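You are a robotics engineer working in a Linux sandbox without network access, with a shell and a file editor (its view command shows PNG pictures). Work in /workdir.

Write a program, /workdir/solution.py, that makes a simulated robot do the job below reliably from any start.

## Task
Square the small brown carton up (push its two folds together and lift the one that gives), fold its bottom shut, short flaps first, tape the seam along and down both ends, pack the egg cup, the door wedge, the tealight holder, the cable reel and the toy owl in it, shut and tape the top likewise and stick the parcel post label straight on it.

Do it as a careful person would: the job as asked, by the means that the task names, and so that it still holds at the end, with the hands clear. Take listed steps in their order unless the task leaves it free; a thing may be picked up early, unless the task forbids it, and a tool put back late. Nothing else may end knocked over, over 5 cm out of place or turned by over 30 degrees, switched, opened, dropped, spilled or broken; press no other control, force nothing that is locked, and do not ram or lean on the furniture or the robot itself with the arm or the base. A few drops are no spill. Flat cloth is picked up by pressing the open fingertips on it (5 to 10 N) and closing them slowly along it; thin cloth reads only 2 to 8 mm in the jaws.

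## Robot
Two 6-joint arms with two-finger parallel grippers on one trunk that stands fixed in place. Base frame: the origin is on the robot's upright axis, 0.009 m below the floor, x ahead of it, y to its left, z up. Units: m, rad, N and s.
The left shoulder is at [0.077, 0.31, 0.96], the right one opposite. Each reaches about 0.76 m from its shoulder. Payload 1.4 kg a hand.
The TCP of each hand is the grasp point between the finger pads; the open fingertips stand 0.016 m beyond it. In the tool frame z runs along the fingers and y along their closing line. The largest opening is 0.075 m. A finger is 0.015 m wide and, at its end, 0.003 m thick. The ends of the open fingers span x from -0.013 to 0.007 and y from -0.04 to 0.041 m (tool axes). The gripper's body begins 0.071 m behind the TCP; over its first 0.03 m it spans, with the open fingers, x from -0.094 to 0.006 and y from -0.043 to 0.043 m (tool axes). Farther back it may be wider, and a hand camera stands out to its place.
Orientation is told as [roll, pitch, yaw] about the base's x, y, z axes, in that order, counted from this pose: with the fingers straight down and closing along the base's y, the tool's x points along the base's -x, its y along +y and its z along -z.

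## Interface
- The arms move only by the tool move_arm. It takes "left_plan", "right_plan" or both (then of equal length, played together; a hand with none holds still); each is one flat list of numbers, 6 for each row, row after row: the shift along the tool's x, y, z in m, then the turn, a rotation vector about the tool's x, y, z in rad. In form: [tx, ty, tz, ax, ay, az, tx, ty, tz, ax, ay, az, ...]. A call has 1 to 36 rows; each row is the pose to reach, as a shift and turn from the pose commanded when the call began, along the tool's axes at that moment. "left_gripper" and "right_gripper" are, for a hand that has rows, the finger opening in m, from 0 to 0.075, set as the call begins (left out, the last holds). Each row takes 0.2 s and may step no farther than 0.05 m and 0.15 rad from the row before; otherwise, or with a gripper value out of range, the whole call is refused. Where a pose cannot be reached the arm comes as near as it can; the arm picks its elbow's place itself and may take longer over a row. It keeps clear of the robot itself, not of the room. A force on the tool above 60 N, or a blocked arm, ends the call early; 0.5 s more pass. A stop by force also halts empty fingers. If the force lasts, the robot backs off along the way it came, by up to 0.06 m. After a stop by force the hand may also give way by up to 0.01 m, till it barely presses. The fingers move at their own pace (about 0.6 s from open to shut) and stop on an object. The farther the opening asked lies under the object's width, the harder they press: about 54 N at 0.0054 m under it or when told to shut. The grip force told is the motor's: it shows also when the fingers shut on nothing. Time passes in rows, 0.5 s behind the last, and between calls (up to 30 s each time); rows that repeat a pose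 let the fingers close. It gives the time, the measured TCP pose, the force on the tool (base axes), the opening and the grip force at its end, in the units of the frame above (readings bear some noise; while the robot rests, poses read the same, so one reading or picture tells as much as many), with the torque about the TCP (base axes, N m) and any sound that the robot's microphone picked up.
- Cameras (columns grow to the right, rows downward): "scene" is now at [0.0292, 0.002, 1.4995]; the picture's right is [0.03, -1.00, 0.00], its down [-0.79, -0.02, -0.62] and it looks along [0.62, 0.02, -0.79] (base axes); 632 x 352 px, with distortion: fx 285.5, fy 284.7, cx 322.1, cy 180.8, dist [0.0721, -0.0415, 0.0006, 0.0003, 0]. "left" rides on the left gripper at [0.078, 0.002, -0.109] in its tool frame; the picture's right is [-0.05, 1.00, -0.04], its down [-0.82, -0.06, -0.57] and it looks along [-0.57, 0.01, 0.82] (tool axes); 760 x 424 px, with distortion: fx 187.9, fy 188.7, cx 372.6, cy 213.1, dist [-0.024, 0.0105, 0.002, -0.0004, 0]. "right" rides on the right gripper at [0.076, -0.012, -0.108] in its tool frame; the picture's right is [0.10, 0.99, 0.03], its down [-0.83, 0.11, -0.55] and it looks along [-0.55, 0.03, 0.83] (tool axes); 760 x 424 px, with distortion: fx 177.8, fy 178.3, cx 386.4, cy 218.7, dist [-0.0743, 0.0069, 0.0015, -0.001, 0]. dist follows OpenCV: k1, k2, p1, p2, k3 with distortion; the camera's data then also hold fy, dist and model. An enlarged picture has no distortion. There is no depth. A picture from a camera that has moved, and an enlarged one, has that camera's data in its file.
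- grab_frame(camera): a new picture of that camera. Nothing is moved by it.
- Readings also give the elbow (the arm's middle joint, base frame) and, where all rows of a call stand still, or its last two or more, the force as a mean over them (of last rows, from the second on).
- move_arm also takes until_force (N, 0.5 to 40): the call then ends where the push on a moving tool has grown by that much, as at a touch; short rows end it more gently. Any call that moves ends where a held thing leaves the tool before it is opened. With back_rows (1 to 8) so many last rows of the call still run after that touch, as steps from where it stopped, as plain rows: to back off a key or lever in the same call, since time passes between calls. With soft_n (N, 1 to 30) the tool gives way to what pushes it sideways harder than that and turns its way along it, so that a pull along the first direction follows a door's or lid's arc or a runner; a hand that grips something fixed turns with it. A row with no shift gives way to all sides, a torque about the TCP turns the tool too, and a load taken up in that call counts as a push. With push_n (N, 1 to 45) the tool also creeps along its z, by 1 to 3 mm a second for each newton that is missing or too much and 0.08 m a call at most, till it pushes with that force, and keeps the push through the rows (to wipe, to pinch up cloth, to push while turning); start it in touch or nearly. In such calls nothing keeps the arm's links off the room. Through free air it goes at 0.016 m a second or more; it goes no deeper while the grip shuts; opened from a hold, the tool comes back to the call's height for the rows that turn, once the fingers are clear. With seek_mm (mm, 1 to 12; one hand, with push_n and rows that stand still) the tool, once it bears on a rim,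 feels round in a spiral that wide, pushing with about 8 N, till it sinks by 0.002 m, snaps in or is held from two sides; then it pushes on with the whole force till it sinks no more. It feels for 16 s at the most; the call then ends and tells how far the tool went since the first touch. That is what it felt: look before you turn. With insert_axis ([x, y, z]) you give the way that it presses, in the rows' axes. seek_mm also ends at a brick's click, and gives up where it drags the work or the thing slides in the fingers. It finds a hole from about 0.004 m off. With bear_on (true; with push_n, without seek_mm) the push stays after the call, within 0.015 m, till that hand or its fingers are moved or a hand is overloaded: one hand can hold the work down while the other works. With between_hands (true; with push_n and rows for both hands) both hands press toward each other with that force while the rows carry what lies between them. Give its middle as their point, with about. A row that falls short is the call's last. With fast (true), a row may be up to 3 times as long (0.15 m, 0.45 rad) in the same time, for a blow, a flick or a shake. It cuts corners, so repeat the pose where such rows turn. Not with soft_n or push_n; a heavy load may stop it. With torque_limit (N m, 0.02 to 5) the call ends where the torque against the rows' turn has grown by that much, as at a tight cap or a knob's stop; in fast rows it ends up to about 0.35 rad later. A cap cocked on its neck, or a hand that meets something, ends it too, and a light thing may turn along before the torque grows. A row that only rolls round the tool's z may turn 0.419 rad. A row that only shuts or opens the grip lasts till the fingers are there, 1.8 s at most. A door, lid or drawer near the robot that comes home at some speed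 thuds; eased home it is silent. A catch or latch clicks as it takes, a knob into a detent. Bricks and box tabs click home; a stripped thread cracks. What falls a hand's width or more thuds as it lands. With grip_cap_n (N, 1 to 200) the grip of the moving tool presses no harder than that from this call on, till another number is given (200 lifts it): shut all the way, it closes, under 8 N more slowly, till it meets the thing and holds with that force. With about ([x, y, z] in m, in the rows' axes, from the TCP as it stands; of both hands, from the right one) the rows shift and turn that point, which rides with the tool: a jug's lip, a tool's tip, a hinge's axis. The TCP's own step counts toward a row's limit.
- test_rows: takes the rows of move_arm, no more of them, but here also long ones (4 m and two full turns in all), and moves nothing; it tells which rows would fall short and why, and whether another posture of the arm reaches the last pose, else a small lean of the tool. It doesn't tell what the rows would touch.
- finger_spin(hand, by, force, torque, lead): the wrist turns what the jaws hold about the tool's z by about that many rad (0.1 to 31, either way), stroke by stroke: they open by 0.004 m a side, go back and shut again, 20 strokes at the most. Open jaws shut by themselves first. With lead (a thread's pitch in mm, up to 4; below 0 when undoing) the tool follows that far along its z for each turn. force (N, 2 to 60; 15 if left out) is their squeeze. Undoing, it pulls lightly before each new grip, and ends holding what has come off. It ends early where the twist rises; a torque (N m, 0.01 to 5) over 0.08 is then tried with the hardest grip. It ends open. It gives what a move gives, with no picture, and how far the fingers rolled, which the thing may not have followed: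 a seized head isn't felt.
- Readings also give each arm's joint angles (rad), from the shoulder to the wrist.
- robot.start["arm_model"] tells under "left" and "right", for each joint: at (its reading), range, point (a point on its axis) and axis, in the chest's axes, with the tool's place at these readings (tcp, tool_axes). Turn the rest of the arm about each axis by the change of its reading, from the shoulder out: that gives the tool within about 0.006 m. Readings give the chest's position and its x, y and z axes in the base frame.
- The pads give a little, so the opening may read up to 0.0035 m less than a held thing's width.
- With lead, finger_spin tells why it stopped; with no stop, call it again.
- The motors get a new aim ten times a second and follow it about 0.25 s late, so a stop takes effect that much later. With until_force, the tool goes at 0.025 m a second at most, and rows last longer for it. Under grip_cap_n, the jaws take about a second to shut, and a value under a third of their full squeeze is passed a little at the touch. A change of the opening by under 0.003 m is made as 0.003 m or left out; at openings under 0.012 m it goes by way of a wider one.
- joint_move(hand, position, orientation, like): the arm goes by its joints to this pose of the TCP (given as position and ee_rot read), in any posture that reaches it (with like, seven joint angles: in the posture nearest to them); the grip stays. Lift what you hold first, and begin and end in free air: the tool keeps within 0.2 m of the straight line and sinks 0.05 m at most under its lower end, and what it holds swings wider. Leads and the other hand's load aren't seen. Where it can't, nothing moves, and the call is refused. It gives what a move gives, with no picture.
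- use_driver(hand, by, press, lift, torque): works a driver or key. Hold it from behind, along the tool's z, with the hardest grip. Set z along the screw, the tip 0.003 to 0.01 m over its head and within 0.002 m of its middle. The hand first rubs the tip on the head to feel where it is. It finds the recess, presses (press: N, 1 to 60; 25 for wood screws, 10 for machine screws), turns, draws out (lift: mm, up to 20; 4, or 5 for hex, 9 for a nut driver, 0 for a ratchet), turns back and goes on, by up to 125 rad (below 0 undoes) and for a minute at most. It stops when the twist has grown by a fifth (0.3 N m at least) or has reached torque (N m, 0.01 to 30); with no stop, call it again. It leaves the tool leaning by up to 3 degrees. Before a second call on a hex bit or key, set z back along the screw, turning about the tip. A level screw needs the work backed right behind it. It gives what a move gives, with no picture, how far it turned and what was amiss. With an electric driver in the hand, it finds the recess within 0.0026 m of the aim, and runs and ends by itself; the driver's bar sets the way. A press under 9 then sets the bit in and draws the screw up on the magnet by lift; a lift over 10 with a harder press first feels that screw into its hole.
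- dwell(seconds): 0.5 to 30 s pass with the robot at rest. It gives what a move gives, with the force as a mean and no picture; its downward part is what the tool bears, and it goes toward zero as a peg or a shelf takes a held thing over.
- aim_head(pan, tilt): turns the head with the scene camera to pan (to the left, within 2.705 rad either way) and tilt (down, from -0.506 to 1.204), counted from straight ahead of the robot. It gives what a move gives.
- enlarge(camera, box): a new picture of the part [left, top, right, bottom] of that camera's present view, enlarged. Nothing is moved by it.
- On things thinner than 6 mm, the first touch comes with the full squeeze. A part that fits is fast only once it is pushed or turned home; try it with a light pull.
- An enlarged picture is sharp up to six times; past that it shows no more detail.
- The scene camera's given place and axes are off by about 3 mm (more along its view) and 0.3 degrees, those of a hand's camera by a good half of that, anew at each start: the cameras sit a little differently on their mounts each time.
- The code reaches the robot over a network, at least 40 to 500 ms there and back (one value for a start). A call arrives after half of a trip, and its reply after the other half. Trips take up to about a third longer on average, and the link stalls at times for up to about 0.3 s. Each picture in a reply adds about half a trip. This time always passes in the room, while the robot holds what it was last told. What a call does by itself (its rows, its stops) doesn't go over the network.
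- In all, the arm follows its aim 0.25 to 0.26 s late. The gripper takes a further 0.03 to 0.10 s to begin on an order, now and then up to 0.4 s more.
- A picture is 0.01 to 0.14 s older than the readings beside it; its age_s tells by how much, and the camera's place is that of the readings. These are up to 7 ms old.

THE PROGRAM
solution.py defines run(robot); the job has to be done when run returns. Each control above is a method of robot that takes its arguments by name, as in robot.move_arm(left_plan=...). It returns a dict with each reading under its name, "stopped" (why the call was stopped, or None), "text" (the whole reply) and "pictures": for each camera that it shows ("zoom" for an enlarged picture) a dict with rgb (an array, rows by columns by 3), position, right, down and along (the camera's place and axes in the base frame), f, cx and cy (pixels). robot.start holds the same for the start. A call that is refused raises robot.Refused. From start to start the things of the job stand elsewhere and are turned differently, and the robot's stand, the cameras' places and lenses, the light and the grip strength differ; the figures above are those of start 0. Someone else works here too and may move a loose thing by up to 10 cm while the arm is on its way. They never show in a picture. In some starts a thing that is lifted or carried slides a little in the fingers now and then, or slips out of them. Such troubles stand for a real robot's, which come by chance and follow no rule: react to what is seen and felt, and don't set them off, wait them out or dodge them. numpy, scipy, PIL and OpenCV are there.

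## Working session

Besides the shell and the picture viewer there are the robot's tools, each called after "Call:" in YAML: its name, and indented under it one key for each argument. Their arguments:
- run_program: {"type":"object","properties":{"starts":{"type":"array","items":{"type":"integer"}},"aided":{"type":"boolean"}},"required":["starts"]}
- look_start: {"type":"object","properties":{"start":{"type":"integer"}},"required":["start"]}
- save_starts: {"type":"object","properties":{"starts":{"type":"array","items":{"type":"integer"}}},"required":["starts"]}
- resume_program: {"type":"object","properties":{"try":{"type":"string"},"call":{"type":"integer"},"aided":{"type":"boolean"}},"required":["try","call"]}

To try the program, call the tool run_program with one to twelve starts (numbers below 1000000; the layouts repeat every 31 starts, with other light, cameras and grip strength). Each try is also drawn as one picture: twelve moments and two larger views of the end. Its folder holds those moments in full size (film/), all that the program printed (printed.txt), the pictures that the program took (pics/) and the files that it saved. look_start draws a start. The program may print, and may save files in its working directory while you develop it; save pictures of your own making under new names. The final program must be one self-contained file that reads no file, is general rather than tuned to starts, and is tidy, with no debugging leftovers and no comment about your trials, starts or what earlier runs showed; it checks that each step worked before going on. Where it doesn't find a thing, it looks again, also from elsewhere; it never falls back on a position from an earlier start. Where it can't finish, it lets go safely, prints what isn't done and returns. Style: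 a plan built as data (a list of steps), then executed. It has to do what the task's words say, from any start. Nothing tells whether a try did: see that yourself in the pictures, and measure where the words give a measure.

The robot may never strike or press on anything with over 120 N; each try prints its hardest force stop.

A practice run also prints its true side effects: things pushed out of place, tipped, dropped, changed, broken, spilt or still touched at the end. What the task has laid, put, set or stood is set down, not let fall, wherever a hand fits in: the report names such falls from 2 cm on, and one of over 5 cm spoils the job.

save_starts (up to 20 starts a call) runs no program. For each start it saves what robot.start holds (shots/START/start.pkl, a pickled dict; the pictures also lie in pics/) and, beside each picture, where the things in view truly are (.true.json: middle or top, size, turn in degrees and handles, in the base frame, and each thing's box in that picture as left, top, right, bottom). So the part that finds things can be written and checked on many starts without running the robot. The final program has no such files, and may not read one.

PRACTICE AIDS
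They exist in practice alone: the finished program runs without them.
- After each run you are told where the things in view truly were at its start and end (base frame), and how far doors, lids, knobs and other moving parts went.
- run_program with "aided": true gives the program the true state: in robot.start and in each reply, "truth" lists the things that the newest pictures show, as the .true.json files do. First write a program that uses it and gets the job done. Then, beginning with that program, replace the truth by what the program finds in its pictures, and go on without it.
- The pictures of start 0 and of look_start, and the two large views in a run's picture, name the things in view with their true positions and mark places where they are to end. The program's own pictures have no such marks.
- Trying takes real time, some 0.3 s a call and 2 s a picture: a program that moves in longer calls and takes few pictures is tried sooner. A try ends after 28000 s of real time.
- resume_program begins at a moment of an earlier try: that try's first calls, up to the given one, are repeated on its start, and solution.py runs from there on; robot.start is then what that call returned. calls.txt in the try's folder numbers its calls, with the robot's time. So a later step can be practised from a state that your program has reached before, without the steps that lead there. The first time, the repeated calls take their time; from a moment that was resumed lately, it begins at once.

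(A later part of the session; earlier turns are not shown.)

Call:
run_program:
  starts: [0,8,23,13,9,6]
  aided: true

```text
start 0: the program ran to its end; ended at 1273 s after 316 calls; force stops 0; side effects: none; picture: runs/054_start0/film.png
truly, at the start (base frame, m): small brown carton middle [0.521, -0.143, 0.751], turned -82.0 degrees; egg cup middle [0.568, 0.104, 0.775], turned 25.0 degrees; small brown carton inside top [0.477, -0.149, 0.827], turned -82.0 degrees; door wedge middle [0.442, 0.177, 0.767], turned 55.0 degrees; tealight holder middle [0.473, 0.108, 0.767], turned -14.0 degrees; cable reel middle [0.508, 0.167, 0.765], turned -167.0 degrees; toy owl middle [0.519, 0.07, 0.772], turned 157.0 degrees; parcel post label middle [0.753, -0.106, 0.824], turned -77.0 degrees; small brown carton left bottom flap middle [0.432, -0.12, 0.757], turned to 0.0 degrees (shut 90.0, open 0.0); small brown carton front bottom flap middle [0.433, -0.155, 0.751], turned to 0.0 degrees (shut 90.0, open 0.0); small brown carton back bottom flap middle [0.453, -0.303, 0.76], turned to 0.0 degrees (shut 90.0, open 0.0); small brown carton left wall middle [0.516, -0.108, 0.757], turned to 2.0 degrees (shut 90.0, open 0.0); small brown carton back wall middle [0.541, -0.291, 0.76], turned to 178.0 degrees (shut 90.0, open 0.0); small brown carton left top flap middle [0.601, -0.097, 0.757], turned to 0.0 degrees (shut 90.0, open 0.0); small brown carton front top flap middle [0.609, -0.131, 0.751], turned to 0.0 degrees (shut 90.0, open 0.0); small brown carton back top flap middle [0.629, -0.279, 0.76], turned to 0.0 degrees (shut 90.0, open 0.0)
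truly, at the end (base frame, m): small brown carton middle [0.426, -0.291, 0.875], turned -6.0 degrees; egg cup middle [0.568, 0.104, 0.775], turned 25.0 degrees; small brown carton inside top [0.435, -0.215, 0.92], turned -6.0 degrees; door wedge middle [0.442, 0.177, 0.767], turned 55.0 degrees; tealight holder middle [0.473, 0.108, 0.767], turned -14.0 degrees; cable reel middle [0.508, 0.167, 0.765], turned -167.0 degrees; toy owl middle [0.519, 0.07, 0.772], turned 157.0 degrees; parcel post label middle [0.753, -0.106, 0.824], turned -77.0 degrees; small brown carton front bottom flap middle [0.426, -0.291, 0.964], turned to 0.1 degrees (shut 90.0, open 0.0); small brown carton left bottom flap middle [0.345, -0.208, 0.96], turned to 1.4 degrees (shut 90.0, open 0.0); small brown carton left wall middle [0.344, -0.207, 0.875], turned to 73.6 degrees (shut 90.0, open 0.0); small brown carton left top flap middle [0.345, -0.207, 0.79], turned to 1.2 degrees (shut 90.0, open 0.0)
truly, parts that move: small brown carton left bottom flap turns from 90 (shut) to 0 (open) degrees: 0 at the start, 0 to 3.4 on the way, 1.4 at the end; small brown carton front bottom flap turns from 90 (shut) to 0 (open) degrees: 0 at the start, 0 to 0.3 on the way, 0.1 at the end; small brown carton back bottom flap turns from 90 (shut) to 0 (open) degrees: 0 at the start, -16.1 to 0 on the way, -4.3 at the end; small brown carton left wall turns from 90 (shut) to 0 (open) degrees: 2 at the start, 2 to 131.9 on the way, 73.6 at the end; small brown carton back wall turns from 90 (shut) to 0 (open) degrees: 178 at the start, 48.1 to 178 on the way, 106.4 at the end; small brown carton left top flap turns from 90 (shut) to 0 (open) degrees: 0 at the start, 0 to 2.9 on the way, 1.2 at the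 end; small brown carton front top flap turns from 90 (shut) to 0 (open) degrees: 0 at the start, 0 to 1.5 on the way, 0.8 at the end; small brown carton back top flap turns from 90 (shut) to 0 (open) degrees: 0 at the start, -0.3 to 0 on the way, -0.3 at the end
lay the tape gun aside: the tape gun is not where it was laid
square the carton up: the carton is not square
fold the short bottom flaps: the carton has been moved
fold the short bottom flaps: a flap does not give

start 8: the program ran to its end; ended at 654 s after 259 calls; force stops 0; side effects: none; picture: runs/054_start8/film.png
truly, at the start (base frame, m): small brown carton middle [0.455, -0.203, 0.751], turned -89.0 degrees; egg cup middle [0.54, 0.042, 0.775], turned -149.0 degrees; small brown carton inside top [0.41, -0.204, 0.828], turned -89.0 degrees; door wedge middle [0.689, 0.049, 0.769], turned 43.0 degrees; tealight holder middle [0.614, 0.083, 0.769], turned -68.0 degrees; cable reel middle [0.612, 0.005, 0.765], turned -78.0 degrees; toy owl middle [0.552, 0.098, 0.773], turned -97.0 degrees; parcel post label middle [0.671, -0.143, 0.825], turned -96.0 degrees; small brown carton left bottom flap middle [0.369, -0.169, 0.758], turned to 0.0 degrees (shut 90.0, open 0.0); small brown carton front bottom flap middle [0.366, -0.204, 0.751], turned to 0.0 degrees (shut 90.0, open 0.0); small brown carton left wall middle [0.454, -0.168, 0.758], turned to 2.0 degrees (shut 90.0, open 0.0); small brown carton back bottom flap middle [0.368, -0.354, 0.76], turned to 0.0 degrees (shut 90.0, open 0.0); small brown carton back wall middle [0.457, -0.353, 0.76], turned to 178.0 degrees (shut 90.0, open 0.0); small brown carton left top flap middle [0.539, -0.166, 0.758], turned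 to 0.0 degrees (shut 90.0, open 0.0); small brown carton front top flap middle [0.544, -0.201, 0.751], turned to 0.0 degrees (shut 90.0, open 0.0); small brown carton back top flap middle [0.546, -0.351, 0.76], turned to 0.0 degrees (shut 90.0, open 0.0)
truly, at the end (base frame, m): small brown carton middle [0.344, -0.199, 0.876], turned -59.0 degrees; egg cup middle [0.54, 0.042, 0.775], turned -149.0 degrees; small brown carton inside top [0.41, -0.159, 0.92], turned -59.0 degrees; door wedge middle [0.689, 0.049, 0.769], turned 43.0 degrees; tealight holder middle [0.614, 0.083, 0.769], turned -68.0 degrees; cable reel middle [0.612, 0.005, 0.765], turned -78.0 degrees; toy owl middle [0.552, 0.098, 0.773], turned -97.0 degrees; parcel post label middle [0.671, -0.143, 0.825], turned -96.0 degrees; blue tape gun middle [0.333, -0.731, 0.778], turned -121.0 degrees; small brown carton front bottom flap middle [0.344, -0.198, 0.965], turned to 0.3 degrees (shut 90.0, open 0.0); small brown carton right bottom flap middle [0.477, -0.284, 0.961], turned to 0.0 degrees (shut 90.0, open 0.0)
truly, parts that move: small brown carton left bottom flap turns from 90 (shut) to 0 (open) degrees: 0 at the start, 0 to 1.4 on the way, 0.4 at the end; small brown carton front bottom flap turns from 90 (shut) to 0 (open) degrees: 0 at the start, 0 to 0.3 on the way, 0.3 at the end; small brown carton left wall turns from 90 (shut) to 0 (open) degrees: 2 at the start, 2 to 133.1 on the way, 66.6 at the end; small brown carton back bottom flap turns from 90 (shut) to 0 (open) degrees: 0 at the start, -16.9 to 0 on the way, -2.3 at the end; small brown carton back wall turns from 90 (shut) to 0 (open) degrees: 178 at the start, 46.9 to 178 on the way, 113.4 at the end; small brown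 carton left top flap turns from 90 (shut) to 0 (open) degrees: 0 at the start, 0 to 0 on the way, 0 at the end; small brown carton front top flap turns from 90 (shut) to 0 (open) degrees: 0 at the start, 0 to 1.4 on the way, 0.9 at the end; small brown carton back top flap turns from 90 (shut) to 0 (open) degrees: 0 at the start, 0 to 0.1 on the way, -0 at the end
square the carton up: the carton is not square
fold the short bottom flaps: the carton does not stay where it is put
fold the short bottom flaps: the carton does not stay where it is put
fold the short bottom flaps: the carton does not stay where it is put

start 23: the program ran to its end; ended at 801 s after 296 calls; force stops 0; side effects: none; picture: runs/054_start23/film.png
truly, at the start (base frame, m): egg cup middle [0.573, 0.132, 0.761], turned -161.0 degrees; small brown carton inside top [0.446, -0.142, 0.816], turned -108.0 degrees; door wedge middle [0.49, 0.157, 0.756], turned 135.0 degrees; tealight holder middle [0.637, 0.215, 0.758], turned -145.0 degrees; cable reel middle [0.537, 0.188, 0.753], turned 13.0 degrees; toy owl middle [0.658, 0.153, 0.761], turned 85.0 degrees; parcel post label middle [0.754, -0.112, 0.812], turned -123.0 degrees; small brown carton front bottom flap middle [0.404, -0.128, 0.739], turned to 0.0 degrees (shut 90.0, open 0.0); small brown carton left bottom flap middle [0.418, -0.096, 0.745], turned to 0.0 degrees (shut 90.0, open 0.0); small brown carton back bottom flap middle [0.357, -0.271, 0.748], turned to 0.0 degrees (shut 90.0, open 0.0); small brown carton left wall middle [0.499, -0.122, 0.745], turned to 2.0 degrees (shut 90.0, open 0.0); small brown carton back wall middle [0.442, -0.298, 0.748], turned to 178.0 degrees (shut 90.0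, open 0.0); small brown carton front top flap middle [0.573, -0.183, 0.739], turned to 0.0 degrees (shut 90.0, open 0.0); small brown carton left top flap middle [0.58, -0.149, 0.745], turned to 0.0 degrees (shut 90.0, open 0.0); small brown carton back top flap middle [0.526, -0.326, 0.748], turned to 0.0 degrees (shut 90.0, open 0.0); order tray middle [0.566, 0.157, 0.745], turned -77.0 degrees
truly, at the end (base frame, m): small brown carton middle [0.5, -0.156, 0.864], turned -2.0 degrees; egg cup middle [0.573, 0.132, 0.761], turned -161.0 degrees; small brown carton inside top [0.502, -0.079, 0.908], turned -2.0 degrees; door wedge middle [0.49, 0.158, 0.756], turned 135.0 degrees; tealight holder middle [0.637, 0.215, 0.758], turned -145.0 degrees; cable reel middle [0.537, 0.188, 0.753], turned 13.0 degrees; toy owl middle [0.658, 0.153, 0.761], turned 85.0 degrees; parcel post label middle [0.754, -0.112, 0.812], turned -123.0 degrees; blue tape gun middle [0.422, -0.688, 0.766], turned -113.0 degrees
truly, parts that move: small brown carton front bottom flap turns from 90 (shut) to 0 (open) degrees: 0 at the start, 0 to 0.2 on the way, 0.2 at the end; small brown carton left bottom flap turns from 90 (shut) to 0 (open) degrees: 0 at the start, 0 to 0 on the way, -0 at the end; small brown carton back bottom flap turns from 90 (shut) to 0 (open) degrees: 0 at the start, -16.7 to 0 on the way, -2.6 at the end; small brown carton left wall turns from 90 (shut) to 0 (open) degrees: 2 at the start, 2 to 131.7 on the way, 70.3 at the end; small brown carton back wall turns from 90 (shut) to 0 (open) degrees: 178 at the start, 48.3 to 178 on the way, 109.7 at the end; small brown carton front top flap turns from 90 (shut) to 0 (open) degrees: 0 at the start,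 0 to 1.7 on the way, 0.9 at the end; small brown carton left top flap turns from 90 (shut) to 0 (open) degrees: 0 at the start, 0 to 0 on the way, 0 at the end; small brown carton back top flap turns from 90 (shut) to 0 (open) degrees: 0 at the start, 0 to 1.1 on the way, 0.7 at the end
fold the short bottom flaps: the carton does not stay where it is put
fold the short bottom flaps: the carton does not stay where it is put
fold the short bottom flaps: the carton does not stay where it is put
fold the short bottom flaps: the carton does not stay where it is put

start 13: the program ran to its end; ended at 174 s after 96 calls; force stops 0; side effects: none; picture: runs/054_start13/film.png
truly, at the start (base frame, m): small brown carton middle [0.377, -0.102, 0.737], turned -86.0 degrees; egg cup middle [0.586, 0.361, 0.762], turned 87.0 degrees; small brown carton inside top [0.332, -0.105, 0.814], turned -86.0 degrees; door wedge middle [0.439, 0.267, 0.755], turned 123.0 degrees; tealight holder middle [0.505, 0.32, 0.756], turned -143.0 degrees; cable reel middle [0.549, 0.245, 0.752], turned -110.0 degrees; toy owl middle [0.602, 0.27, 0.759], turned -86.0 degrees; parcel post label middle [0.614, -0.002, 0.811], turned -97.0 degrees; small brown carton left bottom flap middle [0.29, -0.073, 0.744], turned to 0.0 degrees (shut 90.0, open 0.0); small brown carton front bottom flap middle [0.288, -0.108, 0.737], turned to 0.0 degrees (shut 90.0, open 0.0); small brown carton left wall middle [0.374, -0.067, 0.744], turned to 2.0 degrees (shut 90.0, open 0.0); small brown carton back bottom flap middle [0.3, -0.258, 0.746], turned to 0.0 degrees (shut 90.0, open 0.0); small brown carton left top flap middle [0.459, -0.06, 0.744], turned to 0.0 degrees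 (shut 90.0, open 0.0); small brown carton front top flap middle [0.466, -0.095, 0.737], turned to 0.0 degrees (shut 90.0, open 0.0); small brown carton back wall middle [0.388, -0.251, 0.746], turned to 178.0 degrees (shut 90.0, open 0.0); small brown carton back top flap middle [0.477, -0.244, 0.746], turned to 0.0 degrees (shut 90.0, open 0.0)
truly, at the end (base frame, m): small brown carton middle [0.377, -0.102, 0.737], turned -86.0 degrees; egg cup middle [0.586, 0.361, 0.762], turned 87.0 degrees; small brown carton inside top [0.332, -0.105, 0.814], turned -86.0 degrees; door wedge middle [0.439, 0.267, 0.755], turned 123.0 degrees; tealight holder middle [0.505, 0.32, 0.756], turned -143.0 degrees; cable reel middle [0.549, 0.245, 0.752], turned -110.0 degrees; toy owl middle [0.602, 0.27, 0.759], turned -86.0 degrees; parcel post label middle [0.614, -0.002, 0.811], turned -97.0 degrees; small brown carton right bottom flap middle [0.307, -0.293, 0.74], turned to -0.0 degrees (shut 90.0, open 0.0); small brown carton back bottom flap middle [0.3, -0.258, 0.746], turned to 0.0 degrees (shut 90.0, open 0.0)
truly, parts that move: small brown carton left bottom flap turns from 90 (shut) to 0 (open) degrees: 0 at the start, 0 to 0 on the way, 0 at the end; small brown carton front bottom flap turns from 90 (shut) to 0 (open) degrees: 0 at the start, 0 to 0 on the way, 0 at the end; small brown carton left wall turns from 90 (shut) to 0 (open) degrees: 2 at the start, 2 to 2 on the way, 2 at the end; small brown carton back bottom flap turns from 90 (shut) to 0 (open) degrees: 0 at the start, 0 to 0 on the way, 0 at the end; small brown carton left top flap turns from 90 (shut) to 0 (open) degrees: 0 at the start, 0 to 0 on the way, 0 at the end; small brown carton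 front top flap turns from 90 (shut) to 0 (open) degrees: 0 at the start, 0 to 0 on the way, 0 at the end; small brown carton back wall turns from 90 (shut) to 0 (open) degrees: 178 at the start, 178 to 178 on the way, 178 at the end; small brown carton back top flap turns from 90 (shut) to 0 (open) degrees: 0 at the start, 0 to 0 on the way, 0 at the end
calibrate the right hand: the move was stopped: out of reach
calibrate the right hand: the move was stopped: out of reach
calibrate the right hand: the move was stopped: out of reach
calibrate the right hand: the move was stopped: out of reach

start 9: the program ran to its end; ended at 890 s after 254 calls; force stops 0; side effects: order tray was pushed out of place; picture: runs/054_start9/film.png
truly, at the start (base frame, m): small brown carton middle [0.377, -0.269, 0.735], turned -77.0 degrees; egg cup middle [0.506, 0.015, 0.759], turned 179.0 degrees; small brown carton inside top [0.334, -0.279, 0.812], turned -77.0 degrees; door wedge middle [0.578, -0.016, 0.754], turned 75.0 degrees; tealight holder middle [0.408, -0.077, 0.753], turned -83.0 degrees; cable reel middle [0.503, -0.077, 0.75], turned -20.0 degrees; toy owl middle [0.398, -0.005, 0.756], turned 76.0 degrees; parcel post label middle [0.628, -0.236, 0.809], turned -86.0 degrees; small brown carton left bottom flap middle [0.286, -0.254, 0.742], turned to 0.0 degrees (shut 90.0, open 0.0); small brown carton front bottom flap middle [0.29, -0.289, 0.735], turned to 0.0 degrees (shut 90.0, open 0.0); small brown carton left wall middle [0.369, -0.235, 0.742], turned to 2.0 degrees (shut 90.0, open 0.0); small brown carton back bottom flap middle [0.323, -0.435, 0.744], turned to 0.0 degrees (shut 90.0, open 0.0); small brown carton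 left top flap middle [0.452, -0.216, 0.742], turned to 0.0 degrees (shut 90.0, open 0.0); small brown carton front top flap middle [0.464, -0.25, 0.735], turned to 0.0 degrees (shut 90.0, open 0.0); small brown carton back wall middle [0.41, -0.416, 0.744], turned to 178.0 degrees (shut 90.0, open 0.0); small brown carton back top flap middle [0.496, -0.396, 0.744], turned to 0.0 degrees (shut 90.0, open 0.0)
truly, at the end (base frame, m): small brown carton middle [0.32, -0.272, 0.86], turned -64.0 degrees; egg cup middle [0.53, 0.12, 0.759], turned 176.0 degrees; small brown carton inside top [0.389, -0.238, 0.904], turned -64.0 degrees; door wedge middle [0.6, 0.085, 0.754], turned 72.0 degrees; tealight holder middle [0.424, 0.04, 0.753], turned -73.0 degrees; cable reel middle [0.522, 0.03, 0.75], turned -23.0 degrees; toy owl middle [0.42, 0.103, 0.756], turned 74.0 degrees; parcel post label middle [0.628, -0.236, 0.809], turned -86.0 degrees; small brown carton front bottom flap middle [0.32, -0.272, 0.949], turned to 0.1 degrees (shut 90.0, open 0.0); small brown carton right bottom flap middle [0.446, -0.369, 0.945], turned to 0.0 degrees (shut 90.0, open 0.0); small brown carton front top flap middle [0.321, -0.272, 0.771], turned to 0.9 degrees (shut 90.0, open 0.0); small brown carton right wall middle [0.446, -0.369, 0.86], turned to 65.9 degrees (shut 90.0, open 0.0); small brown carton left bottom flap middle [0.348, -0.168, 0.945], turned to 0.1 degrees (shut 90.0, open 0.0); blue tape gun middle [0.42, -0.678, 0.762], turned -114.0 degrees; small brown carton right top flap middle [0.446, -0.369, 0.775], turned to 0.1 degrees (shut 90.0, open 0.0); small brown carton left wall middle [0.348, -0.168, 0.86], turned to 65.9 degrees (shut 90.0, open 0.0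)
truly, parts that move: small brown carton left bottom flap turns from 90 (shut) to 0 (open) degrees: 0 at the start, 0 to 0.1 on the way, 0.1 at the end; small brown carton front bottom flap turns from 90 (shut) to 0 (open) degrees: 0 at the start, -0.1 to 0.2 on the way, 0.1 at the end; small brown carton left wall turns from 90 (shut) to 0 (open) degrees: 2 at the start, 2 to 135 on the way, 65.9 at the end; small brown carton back bottom flap turns from 90 (shut) to 0 (open) degrees: 0 at the start, -16.1 to 0.2 on the way, -1.1 at the end; small brown carton left top flap turns from 90 (shut) to 0 (open) degrees: 0 at the start, 0 to 0.3 on the way, 0.3 at the end; small brown carton front top flap turns from 90 (shut) to 0 (open) degrees: 0 at the start, 0 to 1.8 on the way, 0.9 at the end; small brown carton back wall turns from 90 (shut) to 0 (open) degrees: 178 at the start, 45 to 178 on the way, 114.1 at the end; small brown carton back top flap turns from 90 (shut) to 0 (open) degrees: 0 at the start, 0 to 0.2 on the way, 0.2 at the end
square the carton up: a fingertip has slipped off its fold
square the carton up: the carton is not square
fold the short bottom flaps: the carton does not stay where it is put
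fold the short bottom flaps: the carton does not stay where it is put

start 6: the program ran to its end; ended at 646 s after 278 calls; force stops 0; side effects: none; picture: runs/054_start6/film.png
truly, at the start (base frame, m): small brown carton middle [0.425, -0.142, 0.747], turned -108.0 degrees; egg cup middle [0.553, 0.073, 0.771], turned -117.0 degrees; small brown carton inside top [0.382, -0.128, 0.823], turned -108.0 degrees; door wedge middle [0.495, 0.215, 0.765], turned -164.0 degrees; tealight holder middle [0.479, 0.135, 0.765], turned 154.0 degrees; cable reel middle [0.552, 0.139, 0.762], turned 97.0 degrees; toy owl middle [0.485, 0.058, 0.77], turned -80.0 degrees; parcel post label middle [0.663, -0.077, 0.82], turned -96.0 degrees; small brown carton left bottom flap middle [0.354, -0.083, 0.753], turned to 0.0 degrees (shut 90.0, open 0.0); small brown carton front bottom flap middle [0.34, -0.115, 0.747], turned to 0.0 degrees (shut 90.0, open 0.0); small brown carton left wall middle [0.435, -0.108, 0.753], turned to 2.0 degrees (shut 90.0, open 0.0); small brown carton back bottom flap middle [0.295, -0.258, 0.756], turned to 0.0 degrees (shut 90.0, open 0.0); small brown carton back wall middle [0.379, -0.285, 0.756], turned to 178.0 degrees (shut 90.0, open 0.0); small brown carton right bottom flap middle [0.288, -0.292, 0.749], turned to -0.0 degrees (shut 90.0, open 0.0); small brown carton left top flap middle [0.516, -0.134, 0.753], turned to 0.0 degrees (shut 90.0, open 0.0); small brown carton front top flap middle [0.509, -0.168, 0.747], turned to 0.0 degrees (shut 90.0, open 0.0)
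truly, at the end (base frame, m): small brown carton middle [0.328, -0.198, 0.871], turned -59.0 degrees; egg cup middle [0.553, 0.073, 0.771], turned -117.0 degrees; small brown carton inside top [0.394, -0.159, 0.916], turned -59.0 degrees; door wedge middle [0.495, 0.215, 0.765], turned -164.0 degrees; tealight holder middle [0.479, 0.135, 0.765], turned 154.0 degrees; cable reel middle [0.552, 0.139, 0.762], turned 97.0 degrees; toy owl middle [0.488, 0.06, 0.77], turned -80.0 degrees; parcel post label middle [0.663, -0.077, 0.82], turned -96.0 degrees; blue tape gun middle [0.344, -0.713, 0.774], turned -121.0 degrees; small brown carton front bottom flap middle [0.328, -0.198, 0.96], turned to 0.1 degrees (shut 90.0, open 0.0); small brown carton right bottom flap middle [0.46, -0.285, 0.956], turned to 0.0 degrees (shut 90.0, open 0.0)
truly, parts that move: small brown carton left bottom flap turns from 90 (shut) to 0 (open) degrees: 0 at the start, 0 to 1.4 on the way, 0.6 at the end; small brown carton front bottom flap turns from 90 (shut) to 0 (open) degrees: 0 at the start, 0 to 0.1 on the way, 0.1 at the end; small brown carton left wall turns from 90 (shut) to 0 (open) degrees: 2 at the start, 2 to 133.4 on the way, 65.7 at the end; small brown carton back bottom flap turns from 90 (shut) to 0 (open) degrees: 0 at the start, -17.2 to 0 on the way, -3.1 at the end; small brown carton back wall turns from 90 (shut) to 0 (open) degrees: 178 at the start, 46.6 to 178 on the way, 114.3 at the end; small brown carton right bottom flap turns from 90 (shut) to 0 (open) degrees: -0 at the start, -0 to -0 on the way, 0 at the end; small brown carton left top flap turns from 90 (shut) to 0 (open) degrees: 0 at the start, 0 to 0 on the way, -0 at the end; small brown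 carton front top flap turns from 90 (shut) to 0 (open) degrees: 0 at the start, 0 to 1.3 on the way, 0.8 at the end
fold the short bottom flaps: the carton does not stay where it is put
fold the short bottom flaps: the carton does not stay where it is put
fold the short bottom flaps: the carton does not stay where it is put
fold the short bottom flaps: the carton does not stay where it is put
```

```bash
cd /workdir; A=1 ./lg 054_start6 230 | sed -E 's/ [a-z]+f:-?[0-9]+\??//g; s/ bw:[0-9?]+//' | head -120
```

```text
runs/054_start6
===== find the things attempt 0 call 0 t 0.0 cpu 0
bias [3.8 2.2 2.5]
leaflet [0.7619 -0.4189 0.7477 | 180.0 0.0 171.3] 0.0012
gun [0.3494 -0.4840 0.7767 | -180.0 0.0 146.8] 0.0005
label [0.6656 -0.0756 0.8234 | 180.0 0.0 173.8] 0.0003
item egg cup [0.5565 0.0745 0.7727] 0.0003
item door wedge [0.4987 0.2161 0.7677] 0.0004
item tealight holder [0.4824 0.1358 0.7672] 0.0011
item cable reel [0.5562 0.1411 0.7647] 0.0013
item toy owl [0.488 0.06 0.7707] 0.0014
table [0.1915 -0.8546 0.7477 | 180.0 0.0 174.2] spots [ 0.37 -0.19] [ 0.37 -0.31] [ 0.435 -0.195]
===== calibrate the left hand attempt 0 call 14 t 5.0 cpu 2
carton [ 0.4056 -0.2113 0.7539] yaw -107.5 corner 2.0 [ 0. -0. -0. -0. 0. 0. -0. 0.] share 0.90 cover 0.99 off [-0. -0. 0.]
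 true [-23. -71. 4.] -108.0 0 lw:2?
viewing left 1155 0.59
carton [ 0.4056 -0.2113 0.7539] yaw -107.5 corner 2.0 [ 0. -0. -0. -0. 0. 0. -0. 0.] share 0.90 cover 0.99 off [ 0. -0. 0.]
calib left [ 0.4 0.8 0.1 -3. 0. -0.4] [-10.1 -0.4 5.2 -2.7 -1.7 -0.5] 0.79
===== calibrate the right hand attempt 0 call 37 t 58.4 cpu 4
carton [ 0.4056 -0.2113 0.7539] yaw -107.5 corner 2.0 [ 0. -0. -0. -0. 0. 0. -0. 0.] share 0.92 cover 0.99 off [-0. 0. 0.]
 true [-23. -71. 4.] -108.0 0 lw:2?
viewing right 837 0.59
carton [ 0.4056 -0.2113 0.7539] yaw -107.5 corner 2.0 [ 0. -0. -0. 0. 0. 0. -0. 0.] share 0.88 cover 0.99 off [ 0. -0. 0.]
calib right [-0.5 0. -0.4 -1.3 0.8 4.1] [-2.3 5. 0.5 -0.8 0.8 2. ] 0.80
===== lay the tape gun aside attempt 0 call 59 t 102.7 cpu 5
choose gun_place r [0.38, -0.62, -122.0] 0.01 
gun [0.3494 -0.4840 0.7767 | -180.0 0.0 146.8] 0.0005
choose move_gun r [10, 0] 0.00 
gun [0.3494 -0.4840 0.7767 | -180.0 0.0 146.8] 0.0005
gun [0.3477 -0.4853 0.7767 | 180.0 0.0 147.1] 0.0011
hover tape gun [-2. -1. 0.] 0.2
take right tape gun 0.0218 0.0230 [ 1. -1. 5.]
gun [0.3790 -0.6196 0.7767 | 180.0 0.0 58.2] 0.0008
===== square the carton up attempt 0 call 75 t 129.9 cpu 6
carton [ 0.4057 -0.2111 0.754 ] yaw -107.5 corner 2.0 [ 0. -0. -0. -0. 0. 0. -0. 0.] share 0.91 cover 0.99 off [0. 0. 0.]
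carton [ 0.4274 -0.2612 0.754 ] yaw -93.4 corner 2.0 [-0. -0. 0. 0. 0. 0. -0. 0.] share 0.95 cover 1.00 off [-8. 9. 0.]
 true [ -4. -74. 5.] -93.0 0 lw:2 rw:2
choose square_up l [40, 35] 3.87 [1.3 2.7]
choose square_up r [20] 0.20 
carton [ 0.4273 -0.2613 0.754 ] yaw -93.4 corner 2.0 [-0. -0. 0. 0. 0. 0. -0. 0.] share 0.95 cover 1.00 off [-0. -0. -0.]
>> ((12, 17), array([-4., -2., -4.]), array([-3., 8., 0.])) [ -1.5 -11.4 -6.2] [ 1.1 15. 1.7] [0.427, -0.182, 0.747] -95.0 0 lw:12 rw:12
>> ((30, 9), array([-3., 0., -5.]), array([-5., 7., -1.])) [-1.1 -5.6 -6.6] [1. 7.6 0.5] [0.427, -0.181, 0.747] -95.0 0 lw:30 rw:30
>> ((60, 2), array([-2., 2., -5.]), array([-1., -4., -4.])) [-0.6 -0.7 -2.6] [ 0.7 3.1 -0.2] [0.428, -0.182, 0.749] -94.0 1 lw:53 rw:53
>> ((np.float64(128.0), 1.5), array([-3., 3., -5.]), array([ 5., -6., 1.])) [-0.4 -0.5 -1.9] [ 0.3 3.7 -0.8] [0.442, -0.188, 0.75] -84.0 2 lw:125 rw:125
>> ((np.float64(90.0), 0), array([-2., 4., -6.]), array([-0., 2., 3.])) [-0.7 0.6 -3.3] [-1.1 -0.7 0.2] [0.437, -0.184, 0.747] -88.0 0 lw:87 rw:87
carton [ 0.4412 -0.2118 0.8201] yaw -87.6 corner 66.1 [1. 1. 0. 1. 0. 1. 0. 0.] share 0.93 cover 0.99 off [ 10. -23. -6.]
>> peak 128 corner 66.1 [-0.7 0.6 -3.3] [-0.5 -0.8 0.4] [0.437, -0.184, 0.747] -88.0 0 lw:65 rw:65
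>> ((np.float64(135.0), 1.5), array([-3., 3., -2.]), array([ 6., -3., 8.])) [ 0.1 -1.5 -2.3] [ 0.5 3.4 -1.8] [0.439, -0.194, 0.752] -84.0 3 lw:133 rw:133
>> ((np.float64(90.0), 0), array([-2., 5., -5.]), array([1., 2., 4.])) [ 0.2 -1.1 -5.1] [ 0.1 -0.6 -0.3] [0.439, -0.196, 0.747] -86.0 0 lw:92 rw:92
carton [ 0.4423 -0.1938 0.8265] yaw -85.7 corner 90.2 [ 1. 2. 0. 1. -0. 2. 0. 0.] share 0.81 cover 1.00 off [11. -5. 0.]
>> peak 160 corner 90.2 [ 0.2 -1.1 -5.1] [-0. -0.6 0. ] [0.439, -0.196, 0.747] -86.0 0 lw:90 rw:90
carton [ 0.4424 -0.1938 0.8264] yaw -85.7 corner 90.3 [1. 1. 0. 1. 0. 1. 0. 0.] share 0.86 cover 0.99 off [11. -5. 0.]
 true [-0. 0. 77.] -86.0 0 lw:90 rw:90
===== stand the carton bottom up attempt 0 call 103 t 263.8 cpu 8
choose stand_up l [25, 60, 50, -1] 1.07 [0.3 0. 0. 0. 0. 0. 0. 0.1]
choose stand_up r [25, 65, 20, 1] 0.60 
carton [ 0.4423 -0.1938 0.8265] yaw -85.5 corner 90.5 [ 1. 2. 0. 1. 0. 1. -0. 0.] share 0.84 cover 0.99 off [-0. -0. 0.]
>> 0.0031 [-0.2 0.3 2.3] [ 1.8 -0.7 -3. ] [0.277, -0.186, 0.853] -85.0 60 lw:85 rw:85
carton [ 0.4223 -0.1783 0.8741] yaw -85.2 corner 95.2 [-0. 2. 1. 0. -0. 1. -1. -3.] share 0.96 cover 0.98 off [37. 12. 0.]
 true [76. -1. 1.] -85.0 90 lw:84 rw:84
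===== lay the tape gun ready attempt 0 call 113 t 298.0 cpu 9
===== fold the short bottom flaps attempt 0 call 113 t 298.0 cpu 9
steer 0.3 l 0,0 r 0,0
carton [ 0.4224 -0.1783 0.8742] yaw -85.2 corner 95.2 [-0. 2. 1. 0. 0. 1. -1. -3.] share 0.95 cover 0.99 off [ 0. -0. 0.]
carton [ 0.3977 -0.1969 0.8741] yaw -89.5 corner 86.1 [-1. 2. 4. 0. 0. 1. -1. -6.] share 0.35 cover 0.69 off [28. -7. -0.]
carton [ 0.4413 -0.1852 0.8743] yaw -63.6 corner 111.8 [-0. 2. 1. 0. 0. 1. -1. -3.] share 0.93 cover 0.98 off [71. 5. 0.]
 true [76. 7. 1.] -64.0 90 lw:68 rw:68
steer 0.3 l 0,0,0 r 1,0,0
carton [ 0.4412 -0.1852 0.8742] yaw -63.6 corner 111.8 [-0. 2. 1. 0. 0. 1. -1. -3.] share 0.92 cover 0.98 off [-0. 0. -0.]
carton [ 0.3992 -0.1679 0.8743] yaw -83.3 corner 101.5 [-0. 1. 4. 0. 1. 1. -1. -3.] share 0.24 cover 0.57 off [29. 22. 0.]
carton [ 0.466 -0.1695 0.8744] yaw -45.6 corner 115.2 [-0. 2. 1. 0. 0. 1. -1. -3.] share 0.87 cover 0.98 off [96. 20. 0.]
 true [72. 26. 1.] -46.0 90 lw:64 rw:64
steer 0.5 l 0,0,0,0 r 1,1,0,0
carton [ 0.4661 -0.1697 0.8743] yaw -45.6 corner 115.1 [-1. 2. 1. 1. 0. 2. -1. -3.] share 0.87 cover 0.99 off [ 0. -0. -0.]
carton [ 0.3788 -0.1939 0.8745] yaw -100.3 corner 114.5 [-0. 2. 4. 0. -1. 1. -1. -2.] share 0.06 cover 0.28 off [ 9. -4. 0.]
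carton [ 0.4769 -0.1506 0.8744] yaw -33.1 corner 114.6 [-1. -1. 1. 1. -0. 1. -1. -3.] share 0.83 cover 0.99 off [107. 39. 0.]
 true [64. 41. 1.] -33.0 90 lw:65 rw:62
steer 0.8 l 0,0,0,0,1 r 1,1,1,0,0
carton [ 0.4769 -0.1506 0.8746] yaw -33.0 corner 114.6 [-1. -1. 1. 1. -0. 3. -0. -3.] share 0.85 cover 0.99 off [-0. -0. 0.]
carton [ 0.411 -0.1798 0.8752] yaw -65.8 corner 121.2 [-1. 0. 1. -6. -9. -1. -4. -6.] share 0.30 cover 0.86 off [41. 10. 1.]
carton [ 0.418 -0.1812 0.8743] yaw -56.3 corner 112.0 [-0. -2. 1. 0. 0. 1. -1. -3.] share 0.90 cover 0.97 off [48. 9. -0.]
 true [74. 17. 1.] -56.0 90 lw:68 rw:68
steer 0.4 l 0,0,0 r 1,0,0
carton [ 0.4177 -0.1811 0.8742] yaw -56.3 corner 112.0 [-0. -2. 1. -0. 0. 1. -1. -3.] share 0.89 cover 0.98 off [-0. 0. -0.]
carton [ 0.3903 -0.1733 0.8744] yaw -84.8 corner 101.5 [-0. -1. 2. 0. -4. 2. -2. -3.] share 0.13 cover 0.56 off [20. 17. 0.]
carton [ 0.4393 -0.1661 0.8744] yaw -40.9 corner 114.1 [-0. -5. 1. 1. 0. 1. -0. -3.] share 0.86 cover 0.97 off [69. 24. 0.]
 true [69. 33. 1.] -41.0 90 lw:65 rw:65
XXXXX the carton does not stay where it is put call 148
>> [-0.3 1.1 0.5] [-1. -1. 0.4] [0.366, -0.201, 0.871] -41.0 90 lw:65 rw:65
carton [ 0.4389 -0.166 0.8744] yaw -40.9 corner 114.2 [-0. -5. 1. 1. 0. 2. -0. -3.] share 0.85 cover 0.98 off [-0. 0. 0.]
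 true [69. 33. 1.] -41.0 90 lw:65 rw:65
===== fold the short bottom flaps attempt 1 call 154 t 389.8 cpu 16
steer 0.6 l 0,0,0,0 r 1,1,0,0
carton [ 0.439 -0.1661 0.8745] yaw -40.9 corner 114.1 [-0. -5. 1. 1. 0. 2. -0. -3.] share 0.83 cover 0.98 off [ 0. -0. 0.]
carton [ 0.384 -0.1747 0.8744] yaw -82.0 corner 104.3 [-0. -5. 1. 1. -3. 4. -0. -3.] share 0.16 cover 0.63 off [14. 15. -0.]
carton [ 0.4256 -0.1752 0.8743] yaw -48.6 corner 110.9 [-0. -4. 1. 0. 0. 1. -1. -3.] share 0.86 cover 0.98 off [56. 15. -0.]
 true [72. 28. 1.] -49.0 90 lw:69 rw:69
steer 0.5 l 0,0,0,0 r 1,1,0,0
carton [ 0.4256 -0.1753 0.874 ] yaw -48.6 corner 110.8 [-0. -4. 1. 0. -0. 2. -1. -3.] share 0.85 cover 0.98 off [-0. -0. -0.]
carton [ 0.3889 -0.1782 0.8744] yaw -79.3 corner 107.6 [-0. -4. 0. -3. -3. 3. -1. -2.] share 0.12 cover 0.67 off [19. 12. 0.]
carton [ 0.4209 -0.179 0.8745] yaw -52.0 corner 112.0 [-0. -3. 1. 0. 0. 1. -1. -3.] share 0.90 cover 0.98 off [51. 11. 0.]
 true [73. 22. 1.] -52.0 90 lw:68 rw:68
steer 0.4 l 0,0,0,0 r 1,1,0,0
carton [ 0.4207 -0.1789 0.8743] yaw -52.1 corner 112.1 [-0. -2. 1. 0. 0. 2. -1. -3.] share 0.88 cover 0.98 off [-0. 0. -0.]
carton [ 0.3912 -0.1822 0.8744] yaw -79.9 corner 107.6 [-0. -3. -0. -2. -3. 8. 1. -2.] share 0.12 cover 0.70 off [21. 8. -0.]
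carton [ 0.4179 -0.1804 0.8745] yaw -52.9 corner 113.3 [-0. -3. 1. 0. 0. 2. -1. -3.] share 0.90 cover 0.97 off [48. 10. 0.]
 true [74. 19. 1.] -53.0 90 lw:66 rw:66
steer 0.4 l 0,0,0,0 r 1,1,0,0
carton [ 0.4179 -0.1805 0.8743] yaw -53.0 corner 113.2 [-0. -2. 1. 0. 0. 1. -1. -3.] share 0.88 cover 0.98 off [-0. -0. -0.]
carton [ 0.4007 -0.1857 0.8749] yaw -66.7 corner 121.3 [-0. 1. 0. -6. -9. 0. -4. -7.] share 0.29 cover 0.88 off [31. 4. 0.]
carton [ 0.4073 -0.1861 0.8741] yaw -59.3 corner 113.3 [-0. -1. 1. 0. 0. 2. -1. -3.] share 0.87 cover 0.97 off [37. 4. -0.]
 true [75. 11. 1.] -59.0 90 lw:66 rw:66
steer 0.3 l 0,0,0 r 1,0,0
carton [ 0.4073 -0.1862 0.8741] yaw -59.3 corner 113.2 [-0. -1. 1. 0. 0. 1. -1. -3.] share 0.91 cover 0.98 off [ 0. -0. -0.]
carton [ 0.3957 -0.1832 0.8758] yaw -64.1 corner 121.7 [ 2. -1. 3. -11. -9. -0. -1. -12.] share 0.27 cover 0.90 off [26. 7. 2.]
carton [ 0.4086 -0.1864 0.8741] yaw -59.3 corner 113.5 [-0. -1. 1. 0. 0. 1. -1. -3.] share 0.91 cover 0.97 off [39. 4. -0.]
 true [76. 10. 1.] -59.0 90 lw:66 rw:66
XXXXX the carton does not stay where it is put call 190
>> [-0.4 1.7 0.3] [-1. -0.7 0.4] [0.329, -0.199, 0.871] -59.0 90 lw:66 rw:66
carton [ 0.4083 -0.1863 0.8741] yaw -59.3 corner 113.4 [-0. -1. 1. 0. 0. 1. -1. -3.] share 0.91 cover 0.98 off [-0. 0. -0.]
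```

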